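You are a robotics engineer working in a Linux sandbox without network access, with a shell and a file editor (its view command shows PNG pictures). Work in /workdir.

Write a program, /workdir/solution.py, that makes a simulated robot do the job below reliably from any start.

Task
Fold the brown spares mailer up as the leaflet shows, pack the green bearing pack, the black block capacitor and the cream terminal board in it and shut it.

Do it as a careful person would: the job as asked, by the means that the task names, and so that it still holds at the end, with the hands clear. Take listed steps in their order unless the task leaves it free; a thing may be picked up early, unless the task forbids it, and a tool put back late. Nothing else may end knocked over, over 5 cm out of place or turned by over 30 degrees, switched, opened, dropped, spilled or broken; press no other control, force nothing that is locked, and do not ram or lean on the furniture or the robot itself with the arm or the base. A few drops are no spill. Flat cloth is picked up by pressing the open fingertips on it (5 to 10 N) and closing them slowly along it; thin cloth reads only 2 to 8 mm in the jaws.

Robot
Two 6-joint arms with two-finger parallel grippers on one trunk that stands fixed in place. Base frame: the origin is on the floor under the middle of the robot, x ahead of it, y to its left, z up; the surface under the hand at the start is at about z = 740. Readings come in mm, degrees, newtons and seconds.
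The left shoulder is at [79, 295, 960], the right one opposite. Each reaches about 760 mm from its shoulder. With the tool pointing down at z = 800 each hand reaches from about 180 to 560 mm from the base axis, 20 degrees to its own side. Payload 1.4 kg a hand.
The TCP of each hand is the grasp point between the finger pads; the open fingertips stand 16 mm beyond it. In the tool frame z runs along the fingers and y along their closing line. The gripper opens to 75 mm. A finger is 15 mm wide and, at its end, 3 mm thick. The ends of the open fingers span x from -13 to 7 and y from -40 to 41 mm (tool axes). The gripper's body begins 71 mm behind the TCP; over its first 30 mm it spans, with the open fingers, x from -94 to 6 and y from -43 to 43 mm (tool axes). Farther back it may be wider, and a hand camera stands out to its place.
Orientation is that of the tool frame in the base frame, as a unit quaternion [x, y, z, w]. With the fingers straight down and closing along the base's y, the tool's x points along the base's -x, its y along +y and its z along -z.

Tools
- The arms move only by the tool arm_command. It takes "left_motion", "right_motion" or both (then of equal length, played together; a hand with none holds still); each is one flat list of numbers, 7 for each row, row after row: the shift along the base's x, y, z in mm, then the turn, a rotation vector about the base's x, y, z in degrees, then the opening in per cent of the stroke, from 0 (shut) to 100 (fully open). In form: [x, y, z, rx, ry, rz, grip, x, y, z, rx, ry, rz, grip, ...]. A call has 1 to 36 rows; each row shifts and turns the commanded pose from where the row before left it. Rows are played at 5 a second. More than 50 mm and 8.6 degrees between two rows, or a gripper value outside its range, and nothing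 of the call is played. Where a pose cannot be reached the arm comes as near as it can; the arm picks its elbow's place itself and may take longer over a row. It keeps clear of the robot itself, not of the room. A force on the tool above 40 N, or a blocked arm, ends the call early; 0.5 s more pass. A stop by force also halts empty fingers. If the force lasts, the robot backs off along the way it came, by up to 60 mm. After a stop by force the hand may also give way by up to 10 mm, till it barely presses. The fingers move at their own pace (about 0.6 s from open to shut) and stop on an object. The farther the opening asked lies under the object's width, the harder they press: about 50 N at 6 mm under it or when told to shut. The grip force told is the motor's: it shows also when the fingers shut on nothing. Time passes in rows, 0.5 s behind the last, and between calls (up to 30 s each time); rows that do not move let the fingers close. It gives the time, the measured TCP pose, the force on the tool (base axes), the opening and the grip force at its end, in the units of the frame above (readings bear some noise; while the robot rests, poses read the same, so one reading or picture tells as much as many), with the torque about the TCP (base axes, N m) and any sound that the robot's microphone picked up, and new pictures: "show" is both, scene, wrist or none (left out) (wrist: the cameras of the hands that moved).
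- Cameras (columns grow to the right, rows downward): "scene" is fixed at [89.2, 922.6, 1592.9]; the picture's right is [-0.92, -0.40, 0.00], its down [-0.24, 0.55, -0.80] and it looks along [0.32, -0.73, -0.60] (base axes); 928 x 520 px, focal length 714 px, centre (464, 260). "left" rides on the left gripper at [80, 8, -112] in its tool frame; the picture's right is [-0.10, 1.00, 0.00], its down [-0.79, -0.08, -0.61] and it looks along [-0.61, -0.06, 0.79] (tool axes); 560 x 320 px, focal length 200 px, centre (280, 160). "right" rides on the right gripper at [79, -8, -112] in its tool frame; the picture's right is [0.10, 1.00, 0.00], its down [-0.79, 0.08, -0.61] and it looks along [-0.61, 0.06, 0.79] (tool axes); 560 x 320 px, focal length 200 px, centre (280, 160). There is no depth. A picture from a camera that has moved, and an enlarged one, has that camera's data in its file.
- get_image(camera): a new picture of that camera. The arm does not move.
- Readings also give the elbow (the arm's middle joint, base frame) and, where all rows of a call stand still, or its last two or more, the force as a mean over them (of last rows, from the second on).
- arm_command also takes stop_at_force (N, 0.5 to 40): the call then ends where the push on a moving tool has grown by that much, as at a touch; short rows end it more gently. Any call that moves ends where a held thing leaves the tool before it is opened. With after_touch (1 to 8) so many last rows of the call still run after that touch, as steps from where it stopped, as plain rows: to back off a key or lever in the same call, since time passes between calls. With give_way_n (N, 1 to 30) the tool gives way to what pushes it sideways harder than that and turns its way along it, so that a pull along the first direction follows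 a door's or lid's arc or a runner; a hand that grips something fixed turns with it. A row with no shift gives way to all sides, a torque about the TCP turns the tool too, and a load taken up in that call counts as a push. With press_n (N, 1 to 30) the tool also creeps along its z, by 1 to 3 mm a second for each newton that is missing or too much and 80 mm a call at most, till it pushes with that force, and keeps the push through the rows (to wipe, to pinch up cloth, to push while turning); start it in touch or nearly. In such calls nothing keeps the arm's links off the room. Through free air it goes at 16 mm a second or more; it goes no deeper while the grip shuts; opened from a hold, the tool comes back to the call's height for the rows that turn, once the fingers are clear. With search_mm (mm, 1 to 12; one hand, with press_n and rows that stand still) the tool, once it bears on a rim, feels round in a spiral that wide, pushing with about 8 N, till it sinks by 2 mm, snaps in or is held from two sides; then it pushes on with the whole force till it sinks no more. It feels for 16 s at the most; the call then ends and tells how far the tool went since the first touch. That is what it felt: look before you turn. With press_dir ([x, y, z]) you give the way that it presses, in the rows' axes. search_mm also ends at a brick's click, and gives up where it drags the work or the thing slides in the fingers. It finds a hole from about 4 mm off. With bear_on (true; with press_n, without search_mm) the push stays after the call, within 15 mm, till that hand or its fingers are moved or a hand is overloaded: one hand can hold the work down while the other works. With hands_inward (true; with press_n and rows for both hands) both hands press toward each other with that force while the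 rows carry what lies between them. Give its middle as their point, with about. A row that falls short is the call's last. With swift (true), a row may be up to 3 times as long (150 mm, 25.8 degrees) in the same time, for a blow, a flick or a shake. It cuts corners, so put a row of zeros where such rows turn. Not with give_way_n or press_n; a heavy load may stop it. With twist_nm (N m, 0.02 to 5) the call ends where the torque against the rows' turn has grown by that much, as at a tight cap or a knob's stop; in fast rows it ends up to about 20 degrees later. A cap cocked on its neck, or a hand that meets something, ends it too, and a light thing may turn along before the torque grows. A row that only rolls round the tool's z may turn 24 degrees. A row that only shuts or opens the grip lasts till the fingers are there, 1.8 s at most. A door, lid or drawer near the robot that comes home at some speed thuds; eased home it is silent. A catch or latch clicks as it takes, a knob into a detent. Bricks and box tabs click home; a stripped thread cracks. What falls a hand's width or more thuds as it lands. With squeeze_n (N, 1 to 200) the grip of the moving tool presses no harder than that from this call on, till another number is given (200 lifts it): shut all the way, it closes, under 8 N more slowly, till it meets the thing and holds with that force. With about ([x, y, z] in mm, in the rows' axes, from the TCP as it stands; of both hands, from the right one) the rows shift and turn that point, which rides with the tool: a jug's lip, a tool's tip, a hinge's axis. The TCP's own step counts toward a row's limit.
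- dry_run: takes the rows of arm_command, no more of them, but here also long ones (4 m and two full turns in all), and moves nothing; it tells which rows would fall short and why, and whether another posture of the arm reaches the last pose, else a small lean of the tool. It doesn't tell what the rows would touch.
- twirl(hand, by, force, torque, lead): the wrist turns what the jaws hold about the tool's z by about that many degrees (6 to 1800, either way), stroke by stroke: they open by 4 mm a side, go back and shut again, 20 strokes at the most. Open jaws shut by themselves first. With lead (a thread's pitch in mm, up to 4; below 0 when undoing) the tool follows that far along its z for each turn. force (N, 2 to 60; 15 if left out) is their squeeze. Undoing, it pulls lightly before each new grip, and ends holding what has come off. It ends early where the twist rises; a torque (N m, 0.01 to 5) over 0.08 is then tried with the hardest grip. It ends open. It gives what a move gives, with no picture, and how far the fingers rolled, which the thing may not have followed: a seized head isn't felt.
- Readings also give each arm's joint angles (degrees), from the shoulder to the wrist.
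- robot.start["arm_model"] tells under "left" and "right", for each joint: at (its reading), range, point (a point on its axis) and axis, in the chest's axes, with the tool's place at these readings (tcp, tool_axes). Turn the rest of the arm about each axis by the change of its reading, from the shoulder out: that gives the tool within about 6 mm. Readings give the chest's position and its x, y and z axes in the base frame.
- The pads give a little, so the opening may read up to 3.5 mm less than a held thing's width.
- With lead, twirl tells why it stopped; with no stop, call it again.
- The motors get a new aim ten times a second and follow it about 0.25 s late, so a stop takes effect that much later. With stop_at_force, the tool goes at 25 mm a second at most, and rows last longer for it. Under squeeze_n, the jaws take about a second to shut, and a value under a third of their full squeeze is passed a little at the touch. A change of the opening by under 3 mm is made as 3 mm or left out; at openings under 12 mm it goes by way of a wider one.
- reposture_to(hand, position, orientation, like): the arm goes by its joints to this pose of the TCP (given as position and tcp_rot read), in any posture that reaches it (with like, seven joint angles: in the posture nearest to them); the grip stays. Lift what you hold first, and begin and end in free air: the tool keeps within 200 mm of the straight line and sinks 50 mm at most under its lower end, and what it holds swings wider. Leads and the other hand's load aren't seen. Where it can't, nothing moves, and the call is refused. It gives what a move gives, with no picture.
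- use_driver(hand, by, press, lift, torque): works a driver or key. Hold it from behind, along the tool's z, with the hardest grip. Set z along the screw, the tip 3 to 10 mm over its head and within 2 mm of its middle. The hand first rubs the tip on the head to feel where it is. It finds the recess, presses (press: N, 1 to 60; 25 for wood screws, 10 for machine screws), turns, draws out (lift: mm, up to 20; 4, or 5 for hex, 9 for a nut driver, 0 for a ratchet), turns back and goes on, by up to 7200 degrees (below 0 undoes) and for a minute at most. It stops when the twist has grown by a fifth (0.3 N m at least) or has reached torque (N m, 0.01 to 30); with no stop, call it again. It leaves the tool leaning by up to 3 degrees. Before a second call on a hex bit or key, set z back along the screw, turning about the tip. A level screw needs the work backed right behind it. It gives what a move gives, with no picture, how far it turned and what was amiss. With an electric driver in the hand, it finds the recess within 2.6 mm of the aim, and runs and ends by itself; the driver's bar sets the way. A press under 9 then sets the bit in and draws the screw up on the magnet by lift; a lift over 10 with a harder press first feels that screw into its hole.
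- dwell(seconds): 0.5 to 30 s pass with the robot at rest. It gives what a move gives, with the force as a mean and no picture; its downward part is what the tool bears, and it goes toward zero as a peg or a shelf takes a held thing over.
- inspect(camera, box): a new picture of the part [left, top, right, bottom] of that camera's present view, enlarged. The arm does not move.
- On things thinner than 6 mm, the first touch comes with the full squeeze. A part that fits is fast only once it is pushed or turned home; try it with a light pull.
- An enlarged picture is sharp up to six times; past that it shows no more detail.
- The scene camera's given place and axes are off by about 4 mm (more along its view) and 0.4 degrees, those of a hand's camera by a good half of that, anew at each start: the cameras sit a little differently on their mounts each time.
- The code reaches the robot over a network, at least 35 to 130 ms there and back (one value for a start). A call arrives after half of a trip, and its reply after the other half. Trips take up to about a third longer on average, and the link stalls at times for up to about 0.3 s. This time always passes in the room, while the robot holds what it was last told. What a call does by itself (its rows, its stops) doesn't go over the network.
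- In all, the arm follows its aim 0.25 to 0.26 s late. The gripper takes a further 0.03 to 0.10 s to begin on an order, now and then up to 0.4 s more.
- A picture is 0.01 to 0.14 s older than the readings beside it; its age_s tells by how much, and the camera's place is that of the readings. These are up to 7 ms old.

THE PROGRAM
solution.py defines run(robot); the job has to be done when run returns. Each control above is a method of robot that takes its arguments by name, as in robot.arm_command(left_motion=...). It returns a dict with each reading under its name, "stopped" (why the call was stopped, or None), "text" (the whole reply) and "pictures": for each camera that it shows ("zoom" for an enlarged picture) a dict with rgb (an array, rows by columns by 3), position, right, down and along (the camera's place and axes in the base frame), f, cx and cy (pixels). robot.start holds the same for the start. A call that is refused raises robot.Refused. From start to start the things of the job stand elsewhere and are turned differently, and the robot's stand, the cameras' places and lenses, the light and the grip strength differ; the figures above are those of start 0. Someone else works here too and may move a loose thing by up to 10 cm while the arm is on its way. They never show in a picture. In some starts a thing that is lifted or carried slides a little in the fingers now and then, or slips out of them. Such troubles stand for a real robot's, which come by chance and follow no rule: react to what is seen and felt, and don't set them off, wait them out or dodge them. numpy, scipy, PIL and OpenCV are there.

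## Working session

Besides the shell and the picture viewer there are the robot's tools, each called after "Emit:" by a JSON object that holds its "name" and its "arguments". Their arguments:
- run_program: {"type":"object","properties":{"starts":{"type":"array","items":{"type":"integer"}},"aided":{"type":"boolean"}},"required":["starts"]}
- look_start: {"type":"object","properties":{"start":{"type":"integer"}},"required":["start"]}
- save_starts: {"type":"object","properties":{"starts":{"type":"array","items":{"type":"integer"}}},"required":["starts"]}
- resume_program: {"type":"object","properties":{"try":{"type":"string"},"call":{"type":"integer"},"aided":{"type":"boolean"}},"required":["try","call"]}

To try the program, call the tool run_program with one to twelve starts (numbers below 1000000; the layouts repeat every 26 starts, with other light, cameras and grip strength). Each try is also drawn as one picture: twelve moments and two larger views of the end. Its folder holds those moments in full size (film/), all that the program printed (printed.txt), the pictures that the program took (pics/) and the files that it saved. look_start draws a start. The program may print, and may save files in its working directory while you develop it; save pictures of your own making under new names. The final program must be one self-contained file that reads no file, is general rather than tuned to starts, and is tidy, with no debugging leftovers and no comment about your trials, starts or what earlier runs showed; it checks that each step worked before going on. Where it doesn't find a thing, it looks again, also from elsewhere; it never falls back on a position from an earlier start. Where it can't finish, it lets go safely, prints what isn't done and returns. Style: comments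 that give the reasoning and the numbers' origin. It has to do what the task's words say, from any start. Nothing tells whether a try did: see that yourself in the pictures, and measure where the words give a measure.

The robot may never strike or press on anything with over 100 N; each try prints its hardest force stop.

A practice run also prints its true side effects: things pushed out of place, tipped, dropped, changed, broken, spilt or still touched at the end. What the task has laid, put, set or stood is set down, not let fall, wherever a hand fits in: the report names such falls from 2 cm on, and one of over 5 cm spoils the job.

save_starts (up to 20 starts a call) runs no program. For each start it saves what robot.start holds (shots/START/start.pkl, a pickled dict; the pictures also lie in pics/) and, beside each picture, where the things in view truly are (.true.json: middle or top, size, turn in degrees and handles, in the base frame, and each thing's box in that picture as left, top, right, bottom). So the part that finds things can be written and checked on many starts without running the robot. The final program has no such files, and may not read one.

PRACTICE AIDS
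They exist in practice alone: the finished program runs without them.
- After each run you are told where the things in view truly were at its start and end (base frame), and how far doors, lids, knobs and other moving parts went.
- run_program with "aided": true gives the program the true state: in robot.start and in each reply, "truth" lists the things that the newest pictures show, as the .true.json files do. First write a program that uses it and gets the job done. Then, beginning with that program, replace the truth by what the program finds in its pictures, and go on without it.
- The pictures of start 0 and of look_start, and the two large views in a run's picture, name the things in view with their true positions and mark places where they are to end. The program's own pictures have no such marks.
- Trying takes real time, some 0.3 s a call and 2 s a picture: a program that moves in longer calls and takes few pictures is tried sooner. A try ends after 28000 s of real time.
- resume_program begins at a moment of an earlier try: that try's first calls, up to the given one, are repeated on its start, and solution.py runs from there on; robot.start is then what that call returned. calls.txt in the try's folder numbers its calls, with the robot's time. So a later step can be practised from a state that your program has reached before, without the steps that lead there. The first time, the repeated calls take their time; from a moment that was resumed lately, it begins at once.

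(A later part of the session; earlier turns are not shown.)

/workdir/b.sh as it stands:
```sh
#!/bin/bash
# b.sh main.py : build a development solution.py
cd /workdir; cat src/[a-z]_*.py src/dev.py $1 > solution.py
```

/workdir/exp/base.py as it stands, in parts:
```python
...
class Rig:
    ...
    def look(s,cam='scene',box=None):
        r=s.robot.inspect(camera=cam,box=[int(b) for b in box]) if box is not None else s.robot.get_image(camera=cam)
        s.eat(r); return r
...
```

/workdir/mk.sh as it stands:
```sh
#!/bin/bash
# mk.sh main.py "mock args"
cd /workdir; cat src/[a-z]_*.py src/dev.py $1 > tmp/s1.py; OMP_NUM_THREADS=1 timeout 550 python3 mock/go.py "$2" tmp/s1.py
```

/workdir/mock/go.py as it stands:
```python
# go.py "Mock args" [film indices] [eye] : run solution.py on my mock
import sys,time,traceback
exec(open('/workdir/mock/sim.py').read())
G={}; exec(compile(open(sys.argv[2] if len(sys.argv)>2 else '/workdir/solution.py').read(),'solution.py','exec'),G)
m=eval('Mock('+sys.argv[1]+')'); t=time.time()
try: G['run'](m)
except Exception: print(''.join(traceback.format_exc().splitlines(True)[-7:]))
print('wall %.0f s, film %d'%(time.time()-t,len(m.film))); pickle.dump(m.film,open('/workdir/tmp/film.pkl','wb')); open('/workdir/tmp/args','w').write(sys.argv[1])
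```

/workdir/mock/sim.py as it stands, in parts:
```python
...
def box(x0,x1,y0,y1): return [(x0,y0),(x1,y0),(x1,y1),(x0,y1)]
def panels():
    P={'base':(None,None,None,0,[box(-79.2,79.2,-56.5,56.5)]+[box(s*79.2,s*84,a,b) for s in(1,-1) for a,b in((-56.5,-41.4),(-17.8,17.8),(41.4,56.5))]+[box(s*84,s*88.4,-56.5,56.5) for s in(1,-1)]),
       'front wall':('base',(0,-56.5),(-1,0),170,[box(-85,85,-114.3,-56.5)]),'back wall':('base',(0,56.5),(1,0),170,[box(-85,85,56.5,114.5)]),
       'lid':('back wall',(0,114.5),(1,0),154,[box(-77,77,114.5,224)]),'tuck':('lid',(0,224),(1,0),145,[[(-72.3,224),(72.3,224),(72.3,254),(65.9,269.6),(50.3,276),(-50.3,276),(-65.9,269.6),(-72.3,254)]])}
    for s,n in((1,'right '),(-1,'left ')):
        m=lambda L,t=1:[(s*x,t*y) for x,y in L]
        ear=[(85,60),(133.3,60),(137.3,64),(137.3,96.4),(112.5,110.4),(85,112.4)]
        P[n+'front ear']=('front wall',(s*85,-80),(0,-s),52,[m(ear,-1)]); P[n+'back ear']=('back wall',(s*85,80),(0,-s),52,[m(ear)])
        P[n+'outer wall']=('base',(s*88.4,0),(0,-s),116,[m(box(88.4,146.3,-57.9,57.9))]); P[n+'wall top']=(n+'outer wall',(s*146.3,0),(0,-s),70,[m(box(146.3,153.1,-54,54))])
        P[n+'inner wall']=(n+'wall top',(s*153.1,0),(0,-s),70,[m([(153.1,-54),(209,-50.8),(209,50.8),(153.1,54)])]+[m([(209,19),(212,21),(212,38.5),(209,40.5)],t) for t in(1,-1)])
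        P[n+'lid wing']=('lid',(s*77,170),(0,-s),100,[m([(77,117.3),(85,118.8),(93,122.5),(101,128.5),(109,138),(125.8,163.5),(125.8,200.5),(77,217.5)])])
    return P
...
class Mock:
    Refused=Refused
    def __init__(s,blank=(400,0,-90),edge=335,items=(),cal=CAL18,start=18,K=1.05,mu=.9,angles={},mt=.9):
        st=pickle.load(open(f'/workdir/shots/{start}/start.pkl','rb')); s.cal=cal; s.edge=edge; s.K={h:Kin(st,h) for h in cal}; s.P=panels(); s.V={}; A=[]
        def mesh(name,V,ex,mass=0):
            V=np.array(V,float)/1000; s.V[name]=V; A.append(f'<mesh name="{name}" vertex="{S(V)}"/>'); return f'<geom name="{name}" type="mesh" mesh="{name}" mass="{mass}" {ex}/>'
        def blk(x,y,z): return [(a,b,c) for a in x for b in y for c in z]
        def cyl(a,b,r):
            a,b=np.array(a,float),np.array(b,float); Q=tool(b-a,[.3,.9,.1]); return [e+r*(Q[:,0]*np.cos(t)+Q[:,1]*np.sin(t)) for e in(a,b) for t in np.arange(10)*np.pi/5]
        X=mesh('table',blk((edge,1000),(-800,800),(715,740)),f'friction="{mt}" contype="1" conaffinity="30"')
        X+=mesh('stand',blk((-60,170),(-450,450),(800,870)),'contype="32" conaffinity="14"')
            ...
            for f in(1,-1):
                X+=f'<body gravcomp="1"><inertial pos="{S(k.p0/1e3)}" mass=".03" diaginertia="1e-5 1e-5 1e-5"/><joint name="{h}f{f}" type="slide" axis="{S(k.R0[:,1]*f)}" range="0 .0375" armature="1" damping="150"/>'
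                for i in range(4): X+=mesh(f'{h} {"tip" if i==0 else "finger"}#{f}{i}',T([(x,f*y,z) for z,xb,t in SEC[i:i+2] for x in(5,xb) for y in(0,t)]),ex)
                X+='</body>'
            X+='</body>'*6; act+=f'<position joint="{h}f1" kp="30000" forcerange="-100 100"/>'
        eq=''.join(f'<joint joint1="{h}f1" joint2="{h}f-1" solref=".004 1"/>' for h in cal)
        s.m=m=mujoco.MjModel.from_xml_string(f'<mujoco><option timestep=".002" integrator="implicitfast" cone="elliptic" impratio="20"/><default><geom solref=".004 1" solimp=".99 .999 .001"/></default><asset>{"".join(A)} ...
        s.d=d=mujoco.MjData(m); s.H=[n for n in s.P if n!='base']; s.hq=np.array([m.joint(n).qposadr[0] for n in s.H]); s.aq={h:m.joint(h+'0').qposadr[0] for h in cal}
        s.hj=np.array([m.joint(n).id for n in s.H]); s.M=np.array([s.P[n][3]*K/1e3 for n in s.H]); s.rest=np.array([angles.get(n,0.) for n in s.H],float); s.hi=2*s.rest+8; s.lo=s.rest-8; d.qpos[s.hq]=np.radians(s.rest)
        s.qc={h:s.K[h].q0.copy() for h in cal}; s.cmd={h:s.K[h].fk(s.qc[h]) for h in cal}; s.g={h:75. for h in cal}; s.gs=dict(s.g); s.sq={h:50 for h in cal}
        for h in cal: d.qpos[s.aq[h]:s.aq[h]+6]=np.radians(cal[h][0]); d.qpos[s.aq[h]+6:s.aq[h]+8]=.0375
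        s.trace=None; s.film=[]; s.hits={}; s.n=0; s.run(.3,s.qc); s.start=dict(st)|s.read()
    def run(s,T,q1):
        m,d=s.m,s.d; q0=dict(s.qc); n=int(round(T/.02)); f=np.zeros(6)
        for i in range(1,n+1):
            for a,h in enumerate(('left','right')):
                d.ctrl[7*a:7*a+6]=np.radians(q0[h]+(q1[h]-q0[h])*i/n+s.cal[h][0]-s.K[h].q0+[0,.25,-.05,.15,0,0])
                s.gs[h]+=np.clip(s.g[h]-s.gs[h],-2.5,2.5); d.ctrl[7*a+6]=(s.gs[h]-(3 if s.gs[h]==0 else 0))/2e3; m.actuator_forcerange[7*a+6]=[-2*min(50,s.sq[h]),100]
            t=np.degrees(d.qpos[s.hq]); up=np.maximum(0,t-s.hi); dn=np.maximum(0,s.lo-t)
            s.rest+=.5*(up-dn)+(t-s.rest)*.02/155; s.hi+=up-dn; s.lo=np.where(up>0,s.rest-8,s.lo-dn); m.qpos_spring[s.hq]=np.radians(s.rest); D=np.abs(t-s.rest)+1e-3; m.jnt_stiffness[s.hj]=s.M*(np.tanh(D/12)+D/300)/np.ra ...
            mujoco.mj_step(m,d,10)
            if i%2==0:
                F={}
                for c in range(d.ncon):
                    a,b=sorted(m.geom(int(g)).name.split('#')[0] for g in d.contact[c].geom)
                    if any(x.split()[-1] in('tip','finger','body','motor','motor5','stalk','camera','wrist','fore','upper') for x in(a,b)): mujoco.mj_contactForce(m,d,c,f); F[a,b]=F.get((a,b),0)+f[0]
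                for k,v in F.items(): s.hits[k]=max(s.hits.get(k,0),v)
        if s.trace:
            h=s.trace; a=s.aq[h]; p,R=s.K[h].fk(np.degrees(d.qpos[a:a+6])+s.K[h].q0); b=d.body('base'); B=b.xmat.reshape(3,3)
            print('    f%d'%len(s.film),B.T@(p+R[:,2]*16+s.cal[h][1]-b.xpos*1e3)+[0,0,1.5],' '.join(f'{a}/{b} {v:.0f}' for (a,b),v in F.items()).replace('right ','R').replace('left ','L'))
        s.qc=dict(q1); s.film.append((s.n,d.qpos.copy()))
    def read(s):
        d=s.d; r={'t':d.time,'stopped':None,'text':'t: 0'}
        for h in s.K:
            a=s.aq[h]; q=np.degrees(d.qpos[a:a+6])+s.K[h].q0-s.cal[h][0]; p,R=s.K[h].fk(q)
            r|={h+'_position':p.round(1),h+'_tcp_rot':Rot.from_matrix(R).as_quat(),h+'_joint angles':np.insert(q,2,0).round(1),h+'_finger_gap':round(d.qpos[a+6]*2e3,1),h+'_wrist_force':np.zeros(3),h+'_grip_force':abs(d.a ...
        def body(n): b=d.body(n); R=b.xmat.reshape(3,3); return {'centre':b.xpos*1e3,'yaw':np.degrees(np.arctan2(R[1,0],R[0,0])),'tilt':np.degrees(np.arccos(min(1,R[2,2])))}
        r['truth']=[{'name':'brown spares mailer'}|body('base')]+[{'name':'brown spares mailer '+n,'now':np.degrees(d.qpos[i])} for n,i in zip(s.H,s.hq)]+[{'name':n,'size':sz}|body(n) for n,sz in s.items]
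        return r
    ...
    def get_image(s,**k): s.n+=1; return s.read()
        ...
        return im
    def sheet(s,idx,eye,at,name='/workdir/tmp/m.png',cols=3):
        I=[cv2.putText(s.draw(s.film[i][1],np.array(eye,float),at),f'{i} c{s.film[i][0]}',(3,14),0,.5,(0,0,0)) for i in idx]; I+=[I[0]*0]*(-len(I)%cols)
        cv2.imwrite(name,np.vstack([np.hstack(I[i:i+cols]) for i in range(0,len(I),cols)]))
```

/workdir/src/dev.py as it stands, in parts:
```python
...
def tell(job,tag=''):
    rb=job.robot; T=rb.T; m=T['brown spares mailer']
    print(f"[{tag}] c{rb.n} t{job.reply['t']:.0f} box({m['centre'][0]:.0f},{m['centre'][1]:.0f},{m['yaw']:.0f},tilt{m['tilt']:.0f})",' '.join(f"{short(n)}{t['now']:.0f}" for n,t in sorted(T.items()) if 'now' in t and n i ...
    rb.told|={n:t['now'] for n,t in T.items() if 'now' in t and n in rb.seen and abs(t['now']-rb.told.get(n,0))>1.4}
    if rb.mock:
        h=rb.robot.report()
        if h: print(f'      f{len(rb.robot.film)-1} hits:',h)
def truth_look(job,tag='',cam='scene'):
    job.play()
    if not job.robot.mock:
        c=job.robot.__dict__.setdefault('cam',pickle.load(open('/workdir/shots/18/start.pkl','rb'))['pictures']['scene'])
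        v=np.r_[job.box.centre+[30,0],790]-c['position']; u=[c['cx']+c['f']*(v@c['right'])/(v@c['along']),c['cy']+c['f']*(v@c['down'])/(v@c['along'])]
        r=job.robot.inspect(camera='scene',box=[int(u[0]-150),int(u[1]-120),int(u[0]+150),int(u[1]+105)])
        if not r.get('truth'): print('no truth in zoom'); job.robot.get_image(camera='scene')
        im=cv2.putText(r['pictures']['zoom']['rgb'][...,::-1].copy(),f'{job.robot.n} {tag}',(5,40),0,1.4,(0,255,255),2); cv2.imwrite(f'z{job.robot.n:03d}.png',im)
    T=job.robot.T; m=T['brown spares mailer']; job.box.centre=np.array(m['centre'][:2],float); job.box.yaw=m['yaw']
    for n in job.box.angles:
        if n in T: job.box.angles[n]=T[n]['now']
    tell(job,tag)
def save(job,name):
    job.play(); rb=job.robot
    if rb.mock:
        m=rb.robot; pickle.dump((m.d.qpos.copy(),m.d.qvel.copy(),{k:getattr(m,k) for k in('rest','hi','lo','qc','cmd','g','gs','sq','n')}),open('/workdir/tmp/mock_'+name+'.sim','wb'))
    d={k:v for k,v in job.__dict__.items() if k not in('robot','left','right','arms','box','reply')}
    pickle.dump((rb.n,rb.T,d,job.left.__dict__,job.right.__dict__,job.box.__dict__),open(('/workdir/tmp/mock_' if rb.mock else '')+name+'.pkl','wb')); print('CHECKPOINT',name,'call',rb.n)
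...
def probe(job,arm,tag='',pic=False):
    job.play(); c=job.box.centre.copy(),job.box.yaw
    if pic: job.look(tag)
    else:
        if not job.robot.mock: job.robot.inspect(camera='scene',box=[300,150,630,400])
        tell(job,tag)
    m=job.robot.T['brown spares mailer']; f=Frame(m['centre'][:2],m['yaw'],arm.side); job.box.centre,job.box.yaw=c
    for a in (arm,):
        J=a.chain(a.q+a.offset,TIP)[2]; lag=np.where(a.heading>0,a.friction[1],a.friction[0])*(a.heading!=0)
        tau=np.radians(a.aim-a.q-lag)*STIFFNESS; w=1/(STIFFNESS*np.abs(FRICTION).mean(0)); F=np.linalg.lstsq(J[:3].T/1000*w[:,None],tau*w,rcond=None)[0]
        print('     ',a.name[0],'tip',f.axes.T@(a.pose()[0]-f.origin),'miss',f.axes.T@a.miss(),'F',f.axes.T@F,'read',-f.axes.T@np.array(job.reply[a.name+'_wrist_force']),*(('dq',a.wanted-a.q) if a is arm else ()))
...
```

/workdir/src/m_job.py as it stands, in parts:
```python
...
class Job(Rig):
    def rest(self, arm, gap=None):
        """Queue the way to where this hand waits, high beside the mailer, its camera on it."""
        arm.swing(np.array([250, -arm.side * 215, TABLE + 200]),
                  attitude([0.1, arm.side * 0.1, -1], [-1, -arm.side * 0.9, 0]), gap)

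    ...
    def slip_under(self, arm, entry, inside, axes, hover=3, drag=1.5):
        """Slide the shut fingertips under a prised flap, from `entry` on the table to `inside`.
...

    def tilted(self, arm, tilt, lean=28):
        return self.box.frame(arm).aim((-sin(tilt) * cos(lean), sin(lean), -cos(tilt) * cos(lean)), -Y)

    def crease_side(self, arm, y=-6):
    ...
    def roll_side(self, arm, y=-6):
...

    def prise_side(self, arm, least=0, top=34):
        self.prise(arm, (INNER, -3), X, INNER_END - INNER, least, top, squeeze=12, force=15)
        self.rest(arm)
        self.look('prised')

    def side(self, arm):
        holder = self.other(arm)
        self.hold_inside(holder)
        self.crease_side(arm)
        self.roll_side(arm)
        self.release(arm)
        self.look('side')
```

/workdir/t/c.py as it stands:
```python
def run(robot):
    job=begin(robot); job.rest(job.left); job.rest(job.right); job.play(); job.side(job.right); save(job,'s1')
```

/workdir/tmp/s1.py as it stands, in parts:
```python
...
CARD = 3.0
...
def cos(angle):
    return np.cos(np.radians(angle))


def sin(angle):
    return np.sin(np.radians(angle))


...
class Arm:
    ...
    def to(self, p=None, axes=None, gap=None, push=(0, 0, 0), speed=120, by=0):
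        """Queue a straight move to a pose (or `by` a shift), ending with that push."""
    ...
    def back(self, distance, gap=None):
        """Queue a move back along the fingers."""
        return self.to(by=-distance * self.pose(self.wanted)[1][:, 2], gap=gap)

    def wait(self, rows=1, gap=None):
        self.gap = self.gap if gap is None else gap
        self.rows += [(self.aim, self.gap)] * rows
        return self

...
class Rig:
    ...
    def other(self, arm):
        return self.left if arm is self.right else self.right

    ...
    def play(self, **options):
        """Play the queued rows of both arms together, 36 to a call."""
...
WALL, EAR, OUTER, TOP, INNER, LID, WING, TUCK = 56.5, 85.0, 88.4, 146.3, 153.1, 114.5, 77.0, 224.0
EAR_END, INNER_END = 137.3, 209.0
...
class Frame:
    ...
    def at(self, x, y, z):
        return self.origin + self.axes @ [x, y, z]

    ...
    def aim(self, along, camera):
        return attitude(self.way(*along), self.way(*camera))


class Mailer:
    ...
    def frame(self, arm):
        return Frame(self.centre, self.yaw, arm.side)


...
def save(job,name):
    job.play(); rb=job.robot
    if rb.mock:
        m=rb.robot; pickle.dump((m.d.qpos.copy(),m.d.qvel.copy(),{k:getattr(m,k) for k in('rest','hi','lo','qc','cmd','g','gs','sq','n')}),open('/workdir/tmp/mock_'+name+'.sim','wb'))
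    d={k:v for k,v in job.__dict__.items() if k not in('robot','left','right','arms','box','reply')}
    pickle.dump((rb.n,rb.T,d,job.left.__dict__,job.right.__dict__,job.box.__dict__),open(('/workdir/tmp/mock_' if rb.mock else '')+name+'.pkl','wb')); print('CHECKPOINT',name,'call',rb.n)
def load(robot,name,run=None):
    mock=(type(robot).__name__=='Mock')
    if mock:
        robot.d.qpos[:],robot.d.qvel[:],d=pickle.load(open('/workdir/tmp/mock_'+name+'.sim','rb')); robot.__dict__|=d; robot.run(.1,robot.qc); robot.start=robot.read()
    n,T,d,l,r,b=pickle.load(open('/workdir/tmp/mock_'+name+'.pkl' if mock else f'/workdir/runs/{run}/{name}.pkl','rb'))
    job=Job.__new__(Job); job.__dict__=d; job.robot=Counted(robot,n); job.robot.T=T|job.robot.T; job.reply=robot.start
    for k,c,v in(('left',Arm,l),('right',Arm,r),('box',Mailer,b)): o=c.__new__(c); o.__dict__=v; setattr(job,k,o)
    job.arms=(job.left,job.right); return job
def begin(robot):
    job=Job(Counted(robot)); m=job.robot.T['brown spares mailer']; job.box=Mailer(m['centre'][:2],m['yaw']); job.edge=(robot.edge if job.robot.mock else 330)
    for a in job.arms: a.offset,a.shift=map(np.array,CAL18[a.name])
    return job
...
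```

```bash
cd /workdir && cat > t/b.py <<'E'
def run(robot):
    job=begin(robot); job.rest(job.left); job.rest(job.right); job.play(); job.prise_side(job.right,20,30); job.prise_side(job.left,15,32)
E
./mk.sh t/b.py "$(cat tmp/A_ears | sed 's/:15/:0/g')" | cut -c1-200 
cat > t/a.py <<'E'
def run(robot):
    job=load(robot,'ears','036_start18')
    job.prise_side(job.right,20,30); job.prise_side(job.left,15,32); save(job,'pr'); job.side(job.right); save(job,'s1')
E
./b.sh t/a.py
```

```text
lean 20
gap 62.0 miss [ 0.7  0.8 -0.5]
[rolled] c5 t10 box(417,-5,-86,tilt0) BW73 FW75 LBE84 LFE84 lid-3 RBE84 RFE84 RIW3 RLW18
      f40 hits: Rinner wall/Rtip 14, Router wall/Rtip 16, Rtip/Rwall top 15, Rtip/table 26
gap 44.6
[prised] c7 t15 box(417,-3,-86,tilt0) 
      f61 hits: Rback ear/Rfinger 3, Rfinger/Rfront ear 2, Rtip/Rwall top 21
lean 15
gap 61.8 miss [ 0.8 -1.5 -0.5]
[rolled] c11 t22 box(417,-3,-86,tilt0) LIW36
      f94 hits: Linner wall/Ltip 33, Louter wall/Ltip 17, Ltip/Lwall top 16, Ltip/table 20
gap 51.9
[prised] c13 t27 box(418,-5,-86,tilt0) LIW14
      f116 hits: Lback ear/Lfinger 17, Lfinger/Lfront ear 1, Linner wall/Ltip 22, Ltip/Lwall top 11
wall 10 s, film 117
```

```bash
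cd /workdir && sed -i 's/job.right,20,30/job.right,15,30/; s/job.left,15,32/job.left,15,30/' t/a.py && ./b.sh t/a.py
```

```text
(no output)
```

Emit:
{"name": "resume_program", "arguments": {"try": "036_start18", "call": 119, "aided": true}}

```text
start 18: the program ran to its end; ended at 309 s after 51 calls; force stops 0; side effects: sp box front is still touched; sp box right side is still touched; sp box right inner is still touched; picture: runs/037_start18/film.png
truly, at the start (base frame, mm): brown spares mailer middle [469.0, -72.0, 741.0], turned -87.0 degrees; green bearing pack middle [523.0, 262.0, 749.0], turned -70.0 degrees; brown spares mailer inside top [473.0, -72.0, 743.0], turned -87.0 degrees; black block capacitor middle [696.0, 104.0, 750.0], turned 13.0 degrees; cream terminal board middle [407.0, -386.0, 751.0], turned -152.0 degrees; brown spares mailer right front ear middle [391.0, -186.0, 741.0], turned to -0.0 degrees (shut 90.0, open 0.0); brown spares mailer front wall middle [384.0, -76.0, 741.0], turned to 0.0 degrees (shut 90.0, open 0.0); brown spares mailer right outer wall middle [475.0, -189.0, 741.0], turned to -0.0 degrees (shut 90.0, open 0.0); brown spares mailer left front ear middle [380.0, 33.0, 741.0], turned to -0.0 degrees (shut 90.0, open 0.0); brown spares mailer right wall top middle [477.0, -222.0, 741.0], turned to 0.0 degrees (shut 90.0, open 0.0); brown spares mailer right inner wall middle [478.0, -254.0, 741.0], turned to 0.0 degrees (shut 90.0, open 0.0); brown spares mailer left outer wall middle [463.0, 45.0, 741.0], turned to -0.0 degrees (shut 90.0, open 0.0); brown spares mailer right back ear middle [559.0, -178.0, 741.0], turned to 0.0 degrees (shut 90.0, open 0.0); brown spares mailer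 back wall middle [555.0, -68.0, 741.0], turned to -0.0 degrees (shut 90.0, open 0.0); brown spares mailer left wall top middle [462.0, 78.0, 741.0], turned to 0.0 degrees (shut 90.0, open 0.0); brown spares mailer left inner wall middle [460.0, 109.0, 741.0], turned to 0.0 degrees (shut 90.0, open 0.0)
truly, at the end (base frame, mm): brown spares mailer middle [250.0, -217.0, 824.0], turned -39.0 degrees; green bearing pack middle [523.0, 263.0, 749.0], turned -70.0 degrees; brown spares mailer inside top [253.0, -214.0, 824.0], turned -39.0 degrees; black block capacitor middle [697.0, 124.0, 750.0], turned -4.0 degrees; cream terminal board middle [407.0, -386.0, 751.0], turned -152.0 degrees; brown spares mailer right wall top middle [276.0, -213.0, 961.0], turned to -1.6 degrees (shut 90.0, open 0.0); brown spares mailer right inner wall middle [275.0, -199.0, 989.0], turned to 1.2 degrees (shut 90.0, open 0.0); brown spares mailer right outer wall middle [277.0, -227.0, 931.0], turned to 45.2 degrees (shut 90.0, open 0.0); brown spares mailer right front ear middle [240.0, -229.0, 917.0], turned to 90.1 degrees (shut 90.0, open 0.0); brown spares mailer right back ear middle [306.0, -186.0, 906.0], turned to 90.7 degrees (shut 90.0, open 0.0); brown spares mailer right lid wing middle [341.0, -106.0, 930.0], turned to 18.5 degrees (shut 90.0, open 0.0); brown spares mailer front wall middle [191.0, -217.0, 845.0], turned to 91.5 degrees (shut 90.0, open 0.0); brown spares mailer back wall middle [303.0, -164.0, 821.0], turned to 61.9 degrees (shut 90.0, open 0.0); brown spares mailer lid middle [316.0, -83.0, 838.0], turned to -6.2 degrees (shut 90.0, open 0.0); brown spares mailer left front ear middle [186.0, -186.0, 759.0], turned to 83.2 degrees (shut 90.0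, open 0.0); brown spares mailer tuck flap middle [333.0, -6.0, 854.0], turned to -1.1 degrees (shut 90.0, open 0.0)
truly, parts that move: brown spares mailer right front ear turns from 90 (shut) to 0 (open) degrees: -0 at the start, -0.5 to 157.6 on the way, 90.1 at the end; brown spares mailer front wall turns from 90 (shut) to 0 (open) degrees: 0 at the start, 0 to 91.5 on the way, 91.5 at the end; brown spares mailer right outer wall turns from 90 (shut) to 0 (open) degrees: -0 at the start, -0.2 to 121.4 on the way, 45.2 at the end; brown spares mailer left front ear turns from 90 (shut) to 0 (open) degrees: -0 at the start, -0.5 to 149.5 on the way, 83.2 at the end; brown spares mailer right wall top turns from 90 (shut) to 0 (open) degrees: 0 at the start, -11.8 to 9.9 on the way, -1.6 at the end; brown spares mailer right inner wall turns from 90 (shut) to 0 (open) degrees: 0 at the start, -10.1 to 25 on the way, 1.2 at the end; brown spares mailer left outer wall turns from 90 (shut) to 0 (open) degrees: -0 at the start, -0.2 to 3.7 on the way, 3.7 at the end; brown spares mailer right back ear turns from 90 (shut) to 0 (open) degrees: 0 at the start, 0 to 156.8 on the way, 90.7 at the end
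lean 15
gap 62.6 miss [-0.   1.6  2.1]
[rolled] c124 t242 box(417,-4,-86,tilt0) BW70 FW75 LBE85 LFE84 lid-5 RBE88 RFE85 RIW25 RLW19 RWT10
gap 57.4
[prised] c127 t248 box(417,-3,-86,tilt0) RFE84 RIW6 RWT1
lean 15
gap 64.8 miss [ 0.4 -1.7  1.7]
[rolled] c135 t259 box(417,-4,-86,tilt0) LIW28 LWT8
gap 57.0
[prised] c138 t265 box(417,-4,-86,tilt0) LIW8 LWT1
CHECKPOINT pr call 138
felt -1.7652715263601326
hover miss [ 0.1 -0.7 -0.7]
[under] c146 t276 box(417,-4,-86,tilt0) 
under miss [ 1.3 13.6  3.1]
[raised] c148 t278 box(417,-4,-86,tilt0) RIW17 ROW56 RWT9
      r tip [133.5   1.6  99.4] miss [  4.4  -7.6 -10.3] F [ 0.8 -1.6  1.3] read [-1.9 -3.9  3.1] dq [-0.5  0.7  0.7  1.1  0.6 -0. ]
short 9.827081304084256 push [-0.1  1.4 -3.3]
short -15.226982012301901 push [-0.2  2.5 -6. ]
[flat] c151 t281 box(417,-4,-85,tilt0) RIW10 RWT3
[creased] c154 t290 box(417,-4,-85,tilt0) RIW9 ROW40
      r tip [163.   -2.8  62.9] miss [-1.7 -6.  -1.7] F [ 0.1 -0.8  0.1] read [ 2.6  4.8 -2.8] dq [ 0.  -0.1  0.6  0.6 -0.5 -0.7]
[behind] c157 t294 box(417,-4,-85,tilt0) RIW14 ROW27 RWT5
      r tip [110.4  -3.3  49.2] miss [-12.4  -2.7   3.5] F [-6.6  3.  -3.6] read [-8.5 -0.6 -5.8] dq [ 1.4  0.1  0.2 -1.4 -1.   1.1]
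[up] c159 t296 box(417,-4,-85,tilt0) RBE96 RFE98 RIW1 ROW92 RWT-4
      r tip [62.8 -3.6 79.9] miss [ 2.  -2.4 -9.3] F [-4.   0.9 -1.4] read [-3.4  2.   0.7] dq [ 0.   1.1  0.2 -0.1  0.9  0.4]
[roll 90] c161 t297 box(417,-4,-85,tilt0) RBE98 RFE101 RIW-2 RWT-7
      r tip [64.4  1.5 62.7] miss [ 2.9 -7.5 -9.1] F [-3.   0.3 -3.2] read [-2.7  0.8  1.3] dq [0.1 0.7 0.5 0.7 0.3 0. ]
[roll 124] c163 t299 box(417,-4,-85,tilt0) BW68 FW72 RBE123 RFE132 RIW1 ROW100 RWT-3
      r tip [61.2 -0.3 53.3] miss [  8.2  -5.7 -15.8] F [ -5.1   4.7 -14.4] read [ -4.8   6.3 -11.9] dq [ 0.2  1.7  0.7 -0.4  2.  -0.7]
[rolled] c165 t300 box(417,-4,-85,tilt0) BW64 FW65 RBE148 RFE150 RIW-10 ROW108 RWT-12
      r tip [61.9  1.7 47.5] miss [ 14.9  -7.7 -25.1] F [ -4.6   4.9 -14.4] read [ -4.7   5.6 -20.6] dq [-0.3  2.8  1.  -0.6  2.9  0.6]
opening 33.2
[pinched] c167 t302 box(417,-4,-85,tilt0) BW46 FW46 RBE157 RFE158 ROW121 RWT-8
      r tip [53.5  3.2 40.3] miss [ 31.5  -9.2 -26.3] F [  0.5   7.7 -20.1] read [ -0.6   5.7 -17.6] dq [-0.9  2.5  2.4 -0.7  5.3  0.4]
[side] c170 t309 box(250,-217,-39,tilt69) BW62 FW92 RBE91 RFE90 RIW1 ROW45 RWT-2
CHECKPOINT s1 call 170
```

```bash
cd /workdir; cat runs/037_start18/printed.txt | cut -c1-200 | head -30; ls runs/037_start18
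```

```text
lean 15
gap 62.6 miss [-0.   1.6  2.1]
[rolled] c124 t242 box(417,-4,-86,tilt0) BW70 FW75 LBE85 LFE84 lid-5 RBE88 RFE85 RIW25 RLW19 RWT10
gap 57.4
[prised] c127 t248 box(417,-3,-86,tilt0) RFE84 RIW6 RWT1
lean 15
gap 64.8 miss [ 0.4 -1.7  1.7]
[rolled] c135 t259 box(417,-4,-86,tilt0) LIW28 LWT8
gap 57.0
[prised] c138 t265 box(417,-4,-86,tilt0) LIW8 LWT1
CHECKPOINT pr call 138
felt -1.7652715263601326
hover miss [ 0.1 -0.7 -0.7]
[under] c146 t276 box(417,-4,-86,tilt0) 
under miss [ 1.3 13.6  3.1]
[raised] c148 t278 box(417,-4,-86,tilt0) RIW17 ROW56 RWT9
      r tip [133.5   1.6  99.4] miss [  4.4  -7.6 -10.3] F [ 0.8 -1.6  1.3] read [-1.9 -3.9  3.1] dq [-0.5  0.7  0.7  1.1  0.6 -0. ]
short 9.827081304084256 push [-0.1  1.4 -3.3]
short -15.226982012301901 push [-0.2  2.5 -6. ]
[flat] c151 t281 box(417,-4,-85,tilt0) RIW10 RWT3
[creased] c154 t290 box(417,-4,-85,tilt0) RIW9 ROW40
      r tip [163.   -2.8  62.9] miss [-1.7 -6.  -1.7] F [ 0.1 -0.8  0.1] read [ 2.6  4.8 -2.8] dq [ 0.  -0.1  0.6  0.6 -0.5 -0.7]
[behind] c157 t294 box(417,-4,-85,tilt0) RIW14 ROW27 RWT5
      r tip [110.4  -3.3  49.2] miss [-12.4  -2.7   3.5] F [-6.6  3.  -3.6] read [-8.5 -0.6 -5.8] dq [ 1.4  0.1  0.2 -1.4 -1.   1.1]
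[up] c159 t296 box(417,-4,-85,tilt0) RBE96 RFE98 RIW1 ROW92 RWT-4
      r tip [62.8 -3.6 79.9] miss [ 2.  -2.4 -9.3] F [-4.   0.9 -1.4] read [-3.4  2.   0.7] dq [ 0.   1.1  0.2 -0.1  0.9  0.4]
[roll 90] c161 t297 box(417,-4,-85,tilt0) RBE98 RFE101 RIW-2 RWT-7
      r tip [64.4  1.5 62.7] miss [ 2.9 -7.5 -9.1] F [-3.   0.3 -3.2] read [-2.7  0.8  1.3] dq [0.1 0.7 0.5 0.7 0.3 0. ]
[roll 124] c163 t299 box(417,-4,-85,tilt0) BW68 FW72 RBE123 RFE132 RIW1 ROW100 RWT-3
      r tip [61.2 -0.3 53.3] miss [  8.2  -5.7 -15.8] F [ -5.1   4.7 -14.4] read [ -4.8   6.3 -11.9] dq [ 0.2  1.7  0.7 -0.4  2.  -0.7]
calls.txt
film
film.png
pics
pr.pkl
printed.txt
s1.pkl
solution.py
z124.png
z127.png
z135.png
z138.png
z146.png
z148.png
z151.png
z154.png
z157.png
z159.png
z161.png
z163.png
z165.png
z167.png
z170.png
```

```bash
cd /workdir && cat > zm.py <<'E'
#!/usr/bin/env python3
# zm.py run cols crop(l,t,r,b as fractions) numbers... -> tmp/m.png
import sys,cv2,numpy as np,glob
run=glob.glob(f'/workdir/runs/{int(sys.argv[1]):03d}_*')[0]; cols=int(sys.argv[2]); l,t,r,b=eval(sys.argv[3]); C=[]
for n in sys.argv[4:]:
    i=cv2.imread(f'{run}/z{int(n):03d}.png'); h,w=i.shape[:2]; c=i[int(h*t):int(h*b),int(w*l):int(w*r)]; k=1320/cols/c.shape[1]
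    c=(255*(cv2.resize(c,None,fx=k,fy=k,interpolation=cv2.INTER_CUBIC)/255.)**.7).astype('u1'); C.append(cv2.putText(c,n,(3,18),0,.6,(0,255,255),2))
C+=[C[0]*0]*(-len(C)%cols); cv2.imwrite('/workdir/tmp/m.png',np.vstack([np.hstack(C[i:i+cols]) for i in range(0,len(C),cols)]))
E
chmod +x zm.py; ./zm.py 37 3 "(.2,.25,.7,1)" 138 146 148 151 154 157
```

```text
(no output)
```

View /workdir/tmp/m.png

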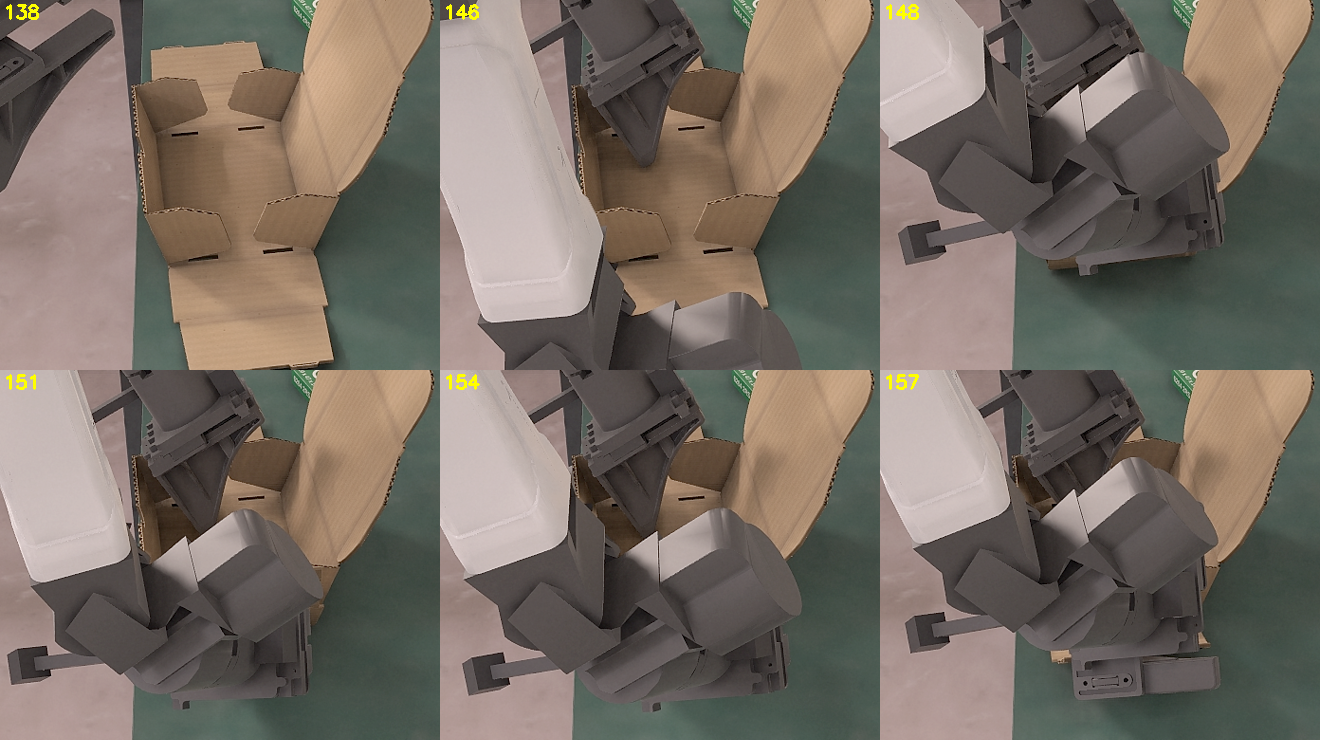

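```bash
cd /workdir
python3 - <<'E'
s=open('/workdir/mock/sim.py').read()
i=s.index("            t=np.degrees(d.qpos[s.hq]); up="); j=s.index("            mujoco.mj_step(m,d,10)")
s=s[:i]+'''            t=np.degrees(d.qpos[s.hq]); up=np.maximum(0,t-s.hi); dn=np.maximum(0,s.lo-t); cr=np.where(np.abs(t-s.rest)>12,np.maximum(0,.2*np.abs(t-s.rest)-s.crept),0)*.02/7; s.crept+=cr
            s.rest+=.57*(up-dn)+np.sign(t-s.rest)*cr; s.hi+=up-dn; s.lo=np.where(dn>0,s.lo-dn,np.where(up+cr>0,np.minimum(s.rest-12,t),s.lo)); m.qpos_spring[s.hq]=np.radians(s.rest)
'''+s[j:]
s=s.replace("s.hi=2*s.rest+8; s.lo=s.rest-8;","s.hi=s.rest/.57+12; s.lo=s.rest-12; s.crept=s.rest*.1;").replace("K=1.05,mu=.9","K=2.2,mu=.9").replace("(0,-s),70,[m(box(146.3","(0,-s),200,[m(box(146.3").replace("(0,-s),70,[m([(153.1","(0,-s),108,[m([(153.1")
open('/workdir/mock/sim.py','w').write(s)
s=open('/workdir/src/dev.py').read()
s=s.replace("('rest','hi','lo',","('rest','hi','lo','crept',")
open('/workdir/src/dev.py','w').write(s)
s=open('/workdir/src/m_job.py').read()
i=s.index("    def tilted(self"); j=s.index("    def prise_side(self")
s=s[:i]+'''    def roll_side(self, arm, y=-6, radius=35):
        f = self.box.frame(arm)

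        def ray(angle):
            return f.way(cos(angle), 0, sin(angle))

        def tilted(tilt):
            lean = np.interp(tilt, [15, 55], [26, 12])
            return f.aim((-sin(tilt) * cos(lean), sin(lean), -cos(tilt) * cos(lean)), -Y)

        def contact(outer, inner):
            """Where the fingertip's face bears on the inner wall. While the wall is flatter than the finger, its rim rides on the finger."""
            way = outer + inner
            steep, rest = max(way, 42), INNER_END - INNER - radius
            return (f.at(OUTER, y, CARD / 2) + (TOP - OUTER) * ray(outer) + (INNER - TOP) * ray(outer + inner / 3)
                    + (radius + rest) * ray(way) - rest * ray(steep) + 3.5 * ray(steep - 90))

        def jaws(p, tilt, gap, force, couple=0):
            axes = tilted(tilt)
            middle = p + gap / 2 * ray(-tilt)
            moment = np.cross(p - middle, force) + couple * np.cross(ray(0), ray(90))
            arm.to(middle, axes, gap, speed=70, push=np.r_[force, moment])

        self.slip_under(arm, f.at(220, y, 0), f.at(195, y, 0), tilted(55), 1.5)
        for outer, inner, gap in ((10, 20, 0), (20, 22, 0), (30, 24, 20), (40, 26, 45), (52, 28, 68), (66, 30, 70), (80, 33, 70), (90, 38, 70)):
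            jaws(contact(outer, inner), 56, gap, (1 + outer / 80) * ray(outer + inner / 2 + 90))
            if outer in (20, 52): self.probe(arm, f'outer {outer}', True)
        self.probe(arm, 'raised', True)
        for inner, z, down in ((54, 31, 0), (70, 30, 0), (86, 29, 1), (102, 28, 2), (118, 27, 3), (134, 26, 3), (150, 24, 4), (162, 21, 5)):
            p = contact(90, inner)
            span = p - f.at(89.5, y, z)
            gap = np.linalg.norm(span)
            jaws(p, np.degrees(np.arcsin(span[2] / gap)), gap, np.interp(inner, [54, 162], [3.5, 5]) * ray(180) - down * Z, np.interp(inner, [54, 162], [0, 100]))
            if inner in (86, 134): self.probe(arm, f'roll {inner}', True)
        self.probe(arm, 'rolled', True)
        arm.to(f.at(85, y, 16), tilted(0), gap=0, push=-5 * Z + 3 * ray(180)).wait(4)
        self.play(squeeze_n=45)
        print('opening', arm.opening)
        self.probe(arm, 'pinched', True)
        arm.to(f.at(85, y, 20), gap=30).wait(2).back(75)
        self.play(squeeze_n=200)

'''+s[j:]
s=s.replace("        self.crease_side(arm)\n","").replace("def prise_side(self, arm, least=0, top=34):","def prise_side(self, arm, least=0, top=45):").replace("least, top, squeeze=12, force=15)","least, top, squeeze=14, force=16)")
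open('/workdir/src/m_job.py','w').write(s)
E
cat > t/b.py <<'E'
def run(robot):
    job=begin(robot); job.rest(job.left); job.rest(job.right); job.play(); job.prise_side(job.right); job.prise_side(job.left)
E
./mk.sh t/b.py "blank=(416,-4,-85),edge=330" | cut -c1-200;  sed -i 's/:15/:12/g' tmp/A_ears; ./mk.sh t/c.py "$(cat tmp/A_ears)" | cut -c1-200 
```

```text
lean 0
gap 61.7 miss [ 0.3  0.6 -0.6]
[rolled] c5 t11 box(416,-3,-85,tilt0) RIW48
      f46 hits: Rinner wall/Rtip 35, Router wall/Rtip 21, Rtip/Rwall top 21, Rtip/table 28
gap 51.7
[prised] c7 t17 box(416,-3,-85,tilt0) RIW22
      f71 hits: Rinner wall/Rtip 19, Rtip/Rwall top 19
lean 15
gap 61.7 miss [ 0.8 -1.  -0.5]
[rolled] c11 t26 box(417,-4,-85,tilt0) LIW48
      f110 hits: Linner wall/Ltip 40, Louter wall/Ltip 16, Ltip/Lwall top 18, Ltip/table 28
gap 49.1
[prised] c13 t31 box(417,-4,-85,tilt0) LIW22
      f135 hits: Linner wall/Ltip 4, Ltip/Lwall top 16
wall 15 s, film 136
felt 0.31345474331681533
hover miss [-0.3  0.  -0.3]
[under] c5 t9 box(416,-4,-85,tilt0) BW72 FW75 LBE84 LFE84 LIW12 lid-4 RBE84 RFE84 RIW15 RLW18 ROW3 RWT2
      f37 hits: base/Ltip 18, Rinner wall/Rtip 1, Rtip/table 4
under miss [ 2.1 -2.9 -1.2]
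[outer 20] c6 t11 box(416,-4,-85,tilt0) RIW18 ROW22 RWT4
      f42 hits: base/Ltip 16, Rinner wall/Rtip 1
      r tip [175.3  -7.1  47.9] miss [ 1.7  1.1 -2.4] F [-0.5  0.2  0.4] read [0. 0. 0.] dq [-0.   0.1 -0.1 -0.4  0.7 -0. ]
[outer 52] c7 t12 box(416,-4,-85,tilt0) RIW24 ROW52 RWT8
      f46 hits: base/Ltip 17, Rinner wall/Rtip 1
      r tip [154.7  -7.5  59.9] miss [ 1.1  1.5 -1.1] F [-1.3  0.3  0.4] read [0. 0. 0.] dq [-0.1  0.1 -0.1 -0.4  0.2 -0. ]
[raised] c8 t13 box(416,-4,-85,tilt0) RBE89 RFE89 RIW29 ROW89 RWT11
      f53 hits: base/Ltip 16, Rinner wall/Rtip 2
      r tip [87.5 -7.5 66. ] miss [0.2 1.5 0.7] F [-1.9  0.2 -0.9] read [0. 0. 0.] dq [-0.  -0.  -0.1 -0.2 -0.   0.1]
[roll 86] c9 t15 box(416,-3,-85,tilt0) RBE97 RFE98 RIW46 ROW92 RWT25
      f60 hits: base/Ltip 51, Rinner wall/Rtip 4, Router wall/Rtip 7
      r tip [70.2 -7.2 55.9] miss [ 0.7  1.  -5.7] F [-5.5  1.2 -4. ] read [0. 0. 0.] dq [ 0.2  0.6  0.  -0.7  1.1 -0.2]
[roll 134] c10 t17 box(416,-2,-85,tilt0) RBE101 RFE103 RIW78 RWT40
      f66 hits: base/Ltip 27, Rinner wall/Rtip 8, Router wall/Rtip 13
      r tip [72.1 -6.6 43.3] miss [ 2.5  0.3 -9.1] F [-6.6  2.7 -9.4] read [0. 0. 0.] dq [ 0.2  1.2  0.3 -1.3  1.1 -0.8]
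[rolled] c11 t17 box(416,-2,-85,tilt0) RBE89 RFE89 RIW108 ROW89 RWT35
      f69 hits: base/Ltip 16, Rinner wall/Rtip 16, Router wall/Rtip 28
      r tip [79.9 -6.7 39.9] miss [  1.1   0.5 -13.8] F [ -8.1   3.8 -12.8] read [0. 0. 0.] dq [ 0.2  2.2  0.4 -2.4  1.   0.2]
opening 18.3
[pinched] c12 t20 box(416,-2,-85,tilt0) RIW117 RWT40
      f78 hits: base/Ltip 16, Rinner wall/Rtip 59, Router wall/Rtip 52
      r tip [80.8 -6.4 40.1] miss [  6.1   0.1 -24.1] F [ -4.5   7.  -20.2] read [0. 0. 0.] dq [-0.3  3.5  1.1 -4.1  0.8 -0.7]
[side] c14 t26 box(416,-4,-85,tilt0) RBE84 RFE84 RIW65 ROW52 RWT19
      f106 hits: base/Ltip 39, Rinner wall/Rtip 49, Router wall/Rtip 53, Rtip/Rwall top 3
CHECKPOINT s1 call 14
wall 12 s, film 107
```

```bash
cd /workdir && python3 - <<'E'
s=open('/workdir/src/dev.py').read()
i=s.index("    if pic: job.look(tag)"); j=s.index("    m=job.robot.T['brown spares mailer']; f=Frame")
s=s[:i]+'''    if not job.robot.mock:
        I=[]; seen=set()
        for cam in ((arm.name,job.other(arm).name) if pic is True else pic or ()):
            I.append(job.robot.get_image(camera=cam)['pictures'][cam]['rgb'][...,::-1]); seen|=job.robot.seen
        I=[cv2.resize(i,(560,320)) for i in I]
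        job.robot.seen=seen; cv2.imwrite(f'z{job.robot.n:03d}.png',np.vstack(I))
    tell(job,tag)
'''+s[j:]
open('/workdir/src/dev.py','w').write(s)
E
cat > t/a.py <<'E'
def run(robot):
    job=load(robot,'ears','036_start18')
    job.prise_side(job.right,15,42); save(job,'pr'); job.side(job.right); save(job,'s1')
E
./b.sh t/a.py
```

```text
(no output)
```

Emit:
{"name": "resume_program", "arguments": {"try": "036_start18", "call": 119, "aided": true}}

```text
start 18: the program crashed; ended at 275 s after 38 calls; force stops 1, the hardest at 40 N; side effects: sp box is still touched; sp box right side is still touched; sp box right inner is still touched; picture: runs/038_start18/film.png
truly, at the start (base frame, mm): brown spares mailer middle [469.0, -72.0, 741.0], turned -87.0 degrees; green bearing pack middle [523.0, 262.0, 749.0], turned -70.0 degrees; brown spares mailer inside top [473.0, -72.0, 743.0], turned -87.0 degrees; black block capacitor middle [696.0, 104.0, 750.0], turned 13.0 degrees; cream terminal board middle [407.0, -386.0, 751.0], turned -152.0 degrees; brown spares mailer right front ear middle [391.0, -186.0, 741.0], turned to -0.0 degrees (shut 90.0, open 0.0); brown spares mailer front wall middle [384.0, -76.0, 741.0], turned to 0.0 degrees (shut 90.0, open 0.0); brown spares mailer right outer wall middle [475.0, -189.0, 741.0], turned to -0.0 degrees (shut 90.0, open 0.0); brown spares mailer left front ear middle [380.0, 33.0, 741.0], turned to -0.0 degrees (shut 90.0, open 0.0); brown spares mailer right wall top middle [477.0, -222.0, 741.0], turned to 0.0 degrees (shut 90.0, open 0.0); brown spares mailer right inner wall middle [478.0, -254.0, 741.0], turned to 0.0 degrees (shut 90.0, open 0.0); brown spares mailer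 left outer wall middle [463.0, 45.0, 741.0], turned to -0.0 degrees (shut 90.0, open 0.0); brown spares mailer right back ear middle [559.0, -178.0, 741.0], turned to 0.0 degrees (shut 90.0, open 0.0); brown spares mailer back wall middle [555.0, -68.0, 741.0], turned to -0.0 degrees (shut 90.0, open 0.0); brown spares mailer left wall top middle [462.0, 78.0, 741.0], turned to 0.0 degrees (shut 90.0, open 0.0); brown spares mailer left inner wall middle [460.0, 109.0, 741.0], turned to 0.0 degrees (shut 90.0, open 0.0)
truly, at the end (base frame, mm): brown spares mailer middle [417.0, -2.0, 741.0], turned -86.0 degrees; green bearing pack middle [523.0, 263.0, 749.0], turned -70.0 degrees; brown spares mailer inside top [421.0, -1.0, 743.0], turned -86.0 degrees; black block capacitor middle [697.0, 124.0, 750.0], turned -4.0 degrees; cream terminal board middle [407.0, -386.0, 751.0], turned -152.0 degrees; brown spares mailer right wall top middle [421.0, -63.0, 791.0], turned to 128.9 degrees (shut 90.0, open 0.0); brown spares mailer right outer wall middle [422.0, -77.0, 768.0], turned to 115.6 degrees (shut 90.0, open 0.0); brown spares mailer right inner wall middle [420.0, -42.0, 767.0], turned to -17.2 degrees (shut 90.0, open 0.0); brown spares mailer left front ear middle [358.0, 82.0, 778.0], turned to 84.4 degrees (shut 90.0, open 0.0); brown spares mailer front wall middle [344.0, -6.0, 765.0], turned to 53.9 degrees (shut 90.0, open 0.0); brown spares mailer right front ear middle [353.0, -67.0, 767.0], turned to 166.9 degrees (shut 90.0, open 0.0); brown spares mailer right back ear middle [489.0, -58.0, 767.0], turned to 166.7 degrees (shut 90.0, open 0.0); brown spares mailer left outer wall middle [409.0, 116.0, 742.0], turned to 0.1 degrees (shut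 90.0, open 0.0); brown spares mailer left back ear middle [464.0, 89.0, 779.0], turned to 84.6 degrees (shut 90.0, open 0.0); brown spares mailer back wall middle [491.0, 3.0, 765.0], turned to 53.0 degrees (shut 90.0, open 0.0); brown spares mailer left wall top middle [407.0, 148.0, 742.0], turned to -0.1 degrees (shut 90.0, open 0.0)
truly, parts that move: brown spares mailer right front ear turns from 90 (shut) to 0 (open) degrees: -0 at the start, -0 to 168.4 on the way, 166.9 at the end; brown spares mailer front wall turns from 90 (shut) to 0 (open) degrees: 0 at the start, 0 to 75.6 on the way, 53.9 at the end; brown spares mailer right outer wall turns from 90 (shut) to 0 (open) degrees: -0 at the start, -0.1 to 116.7 on the way, 115.6 at the end; brown spares mailer left front ear turns from 90 (shut) to 0 (open) degrees: -0 at the start, -0 to 84.5 on the way, 84.4 at the end; brown spares mailer right wall top turns from 90 (shut) to 0 (open) degrees: 0 at the start, 0 to 161 on the way, 128.9 at the end; brown spares mailer right inner wall turns from 90 (shut) to 0 (open) degrees: 0 at the start, -51.6 to 30.2 on the way, -17.2 at the end; brown spares mailer left outer wall turns from 90 (shut) to 0 (open) degrees: -0 at the start, -0 to 0.1 on the way, 0.1 at the end; brown spares mailer right back ear turns from 90 (shut) to 0 (open) degrees: 0 at the start, 0 to 168.3 on the way, 166.7 at the end
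.1 -0.1]
  !! 140 taken
  !! 141 taken
[outer 52] c141 t263 box(417,-2,-86,tilt0) ROW54
      r tip [153.   -4.1  63.6] miss [ 1.8 -1.9 -4.8] F [-1.1  0.5  0.2] read [-3.6 -5.3  3. ] dq [-0.2  0.3  0.6 -0.8  0.6  0.4]
  !! 143 taken
  !! 144 taken
[raised] c144 t266 box(417,-2,-86,tilt0) RBE95 RFE99 ROW92
      r tip [85.2 -9.  67.4] miss [ 1.4  3.1 -0.7] F [-1.8  0.8 -1. ] read [-2.9 -0.4 -3. ] dq [-0.2  0.1 -0.  -0.7  0.4  0.5]
  !! 146 taken
  !! 147 taken
[roll 86] c147 t268 box(417,-2,-86,tilt0) FW73 RBE119 RFE141 RIW29 ROW100 RWT23
      r tip [62.9 -6.1 60.5] miss [  6.1   0.1 -10.4] F [-4.5  1.4 -4.8] read [-4.1 -3.7  0.9] dq [-0.1  0.4  0.6 -0.4  2.6 -0.2]
  !! 149 taken
  !! 150 taken
[roll 134] c150 t270 box(417,-2,-86,tilt0) BW61 FW64 RBE143 RFE148 ROW108 RWT53
      r tip [59.7 -4.1 50.3] miss [ 12.1  -1.9 -16.1] F [-5.2  2.8 -9.3] read [-3.5 -4.8 -3.2] dq [-0.3  1.5  0.7 -0.4  2.9 -0.1]
  !! 152 taken
  !! 153 taken
[rolled] c153 t272 box(417,-2,-86,tilt0) BW56 FW57 RBE154 RFE154 RIW20 ROW113 RWT79
      r tip [61.8  0.1 44.9] miss [ 16.3  -6.1 -18.8] F [ -5.9   3.  -14. ] read [ -3.5   2.2 -12.3] dq [-0.1  1.3  0.6  1.4  4.3 -0.7]
opening 6.3
  !! 155 taken
  !! 156 taken
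[pinched] c156 t274 box(417,-2,-86,tilt0) BW52 FW53 RBE168 RFE168 RIW-52 ROW117 RWT161
      r tip [62.5  0.8 45.7] miss [ 21.5  -6.7 -29.7] F [ -3.8   7.9 -22.1] read [ -5.2   9.6 -20.9] dq [-0.9  3.5  1.9 -2.2  2.7 -0.1]
  !! 157 stopped in row 2 (right hand): the force on the tool passed its limit at 40 N (the readings are from after the stop); the commanded pose is now the measured one
Traceback (most recent call last):
  File "solution.py", line 829, in run
    job.prise_side(job.right,15,42); save(job,'pr'); job.side(job.right); save(job,'s1')
                                                     ~~~~~~~~^^^^^^^^^^^
  File "solution.py", line 749, in side
    self.roll_side(arm)
    ~~~~~~~~~~~~~~^^^^^
  File "solution.py", line 739, in roll_side
    self.play(squeeze_n=200)
    ~~~~~~~~~^^^^^^^^^^^^^^^
  File "solution.py", line 300, in play
    raise Stopped(reply["stopped"])
<run_path>.Stopped: stopped in row 2 (right hand): the force on the tool passed its limit at 40 N (the readings are from after the stop); the commanded pose is now the measured one
```

```bash
cd /workdir; ls runs/038_start18
```

```text
calls.txt
film
film.png
pics
pr.pkl
printed.txt
solution.py
z124.png
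z127.png
z135.png
z138.png
z141.png
z144.png
z147.png
z150.png
z153.png
z156.png
```

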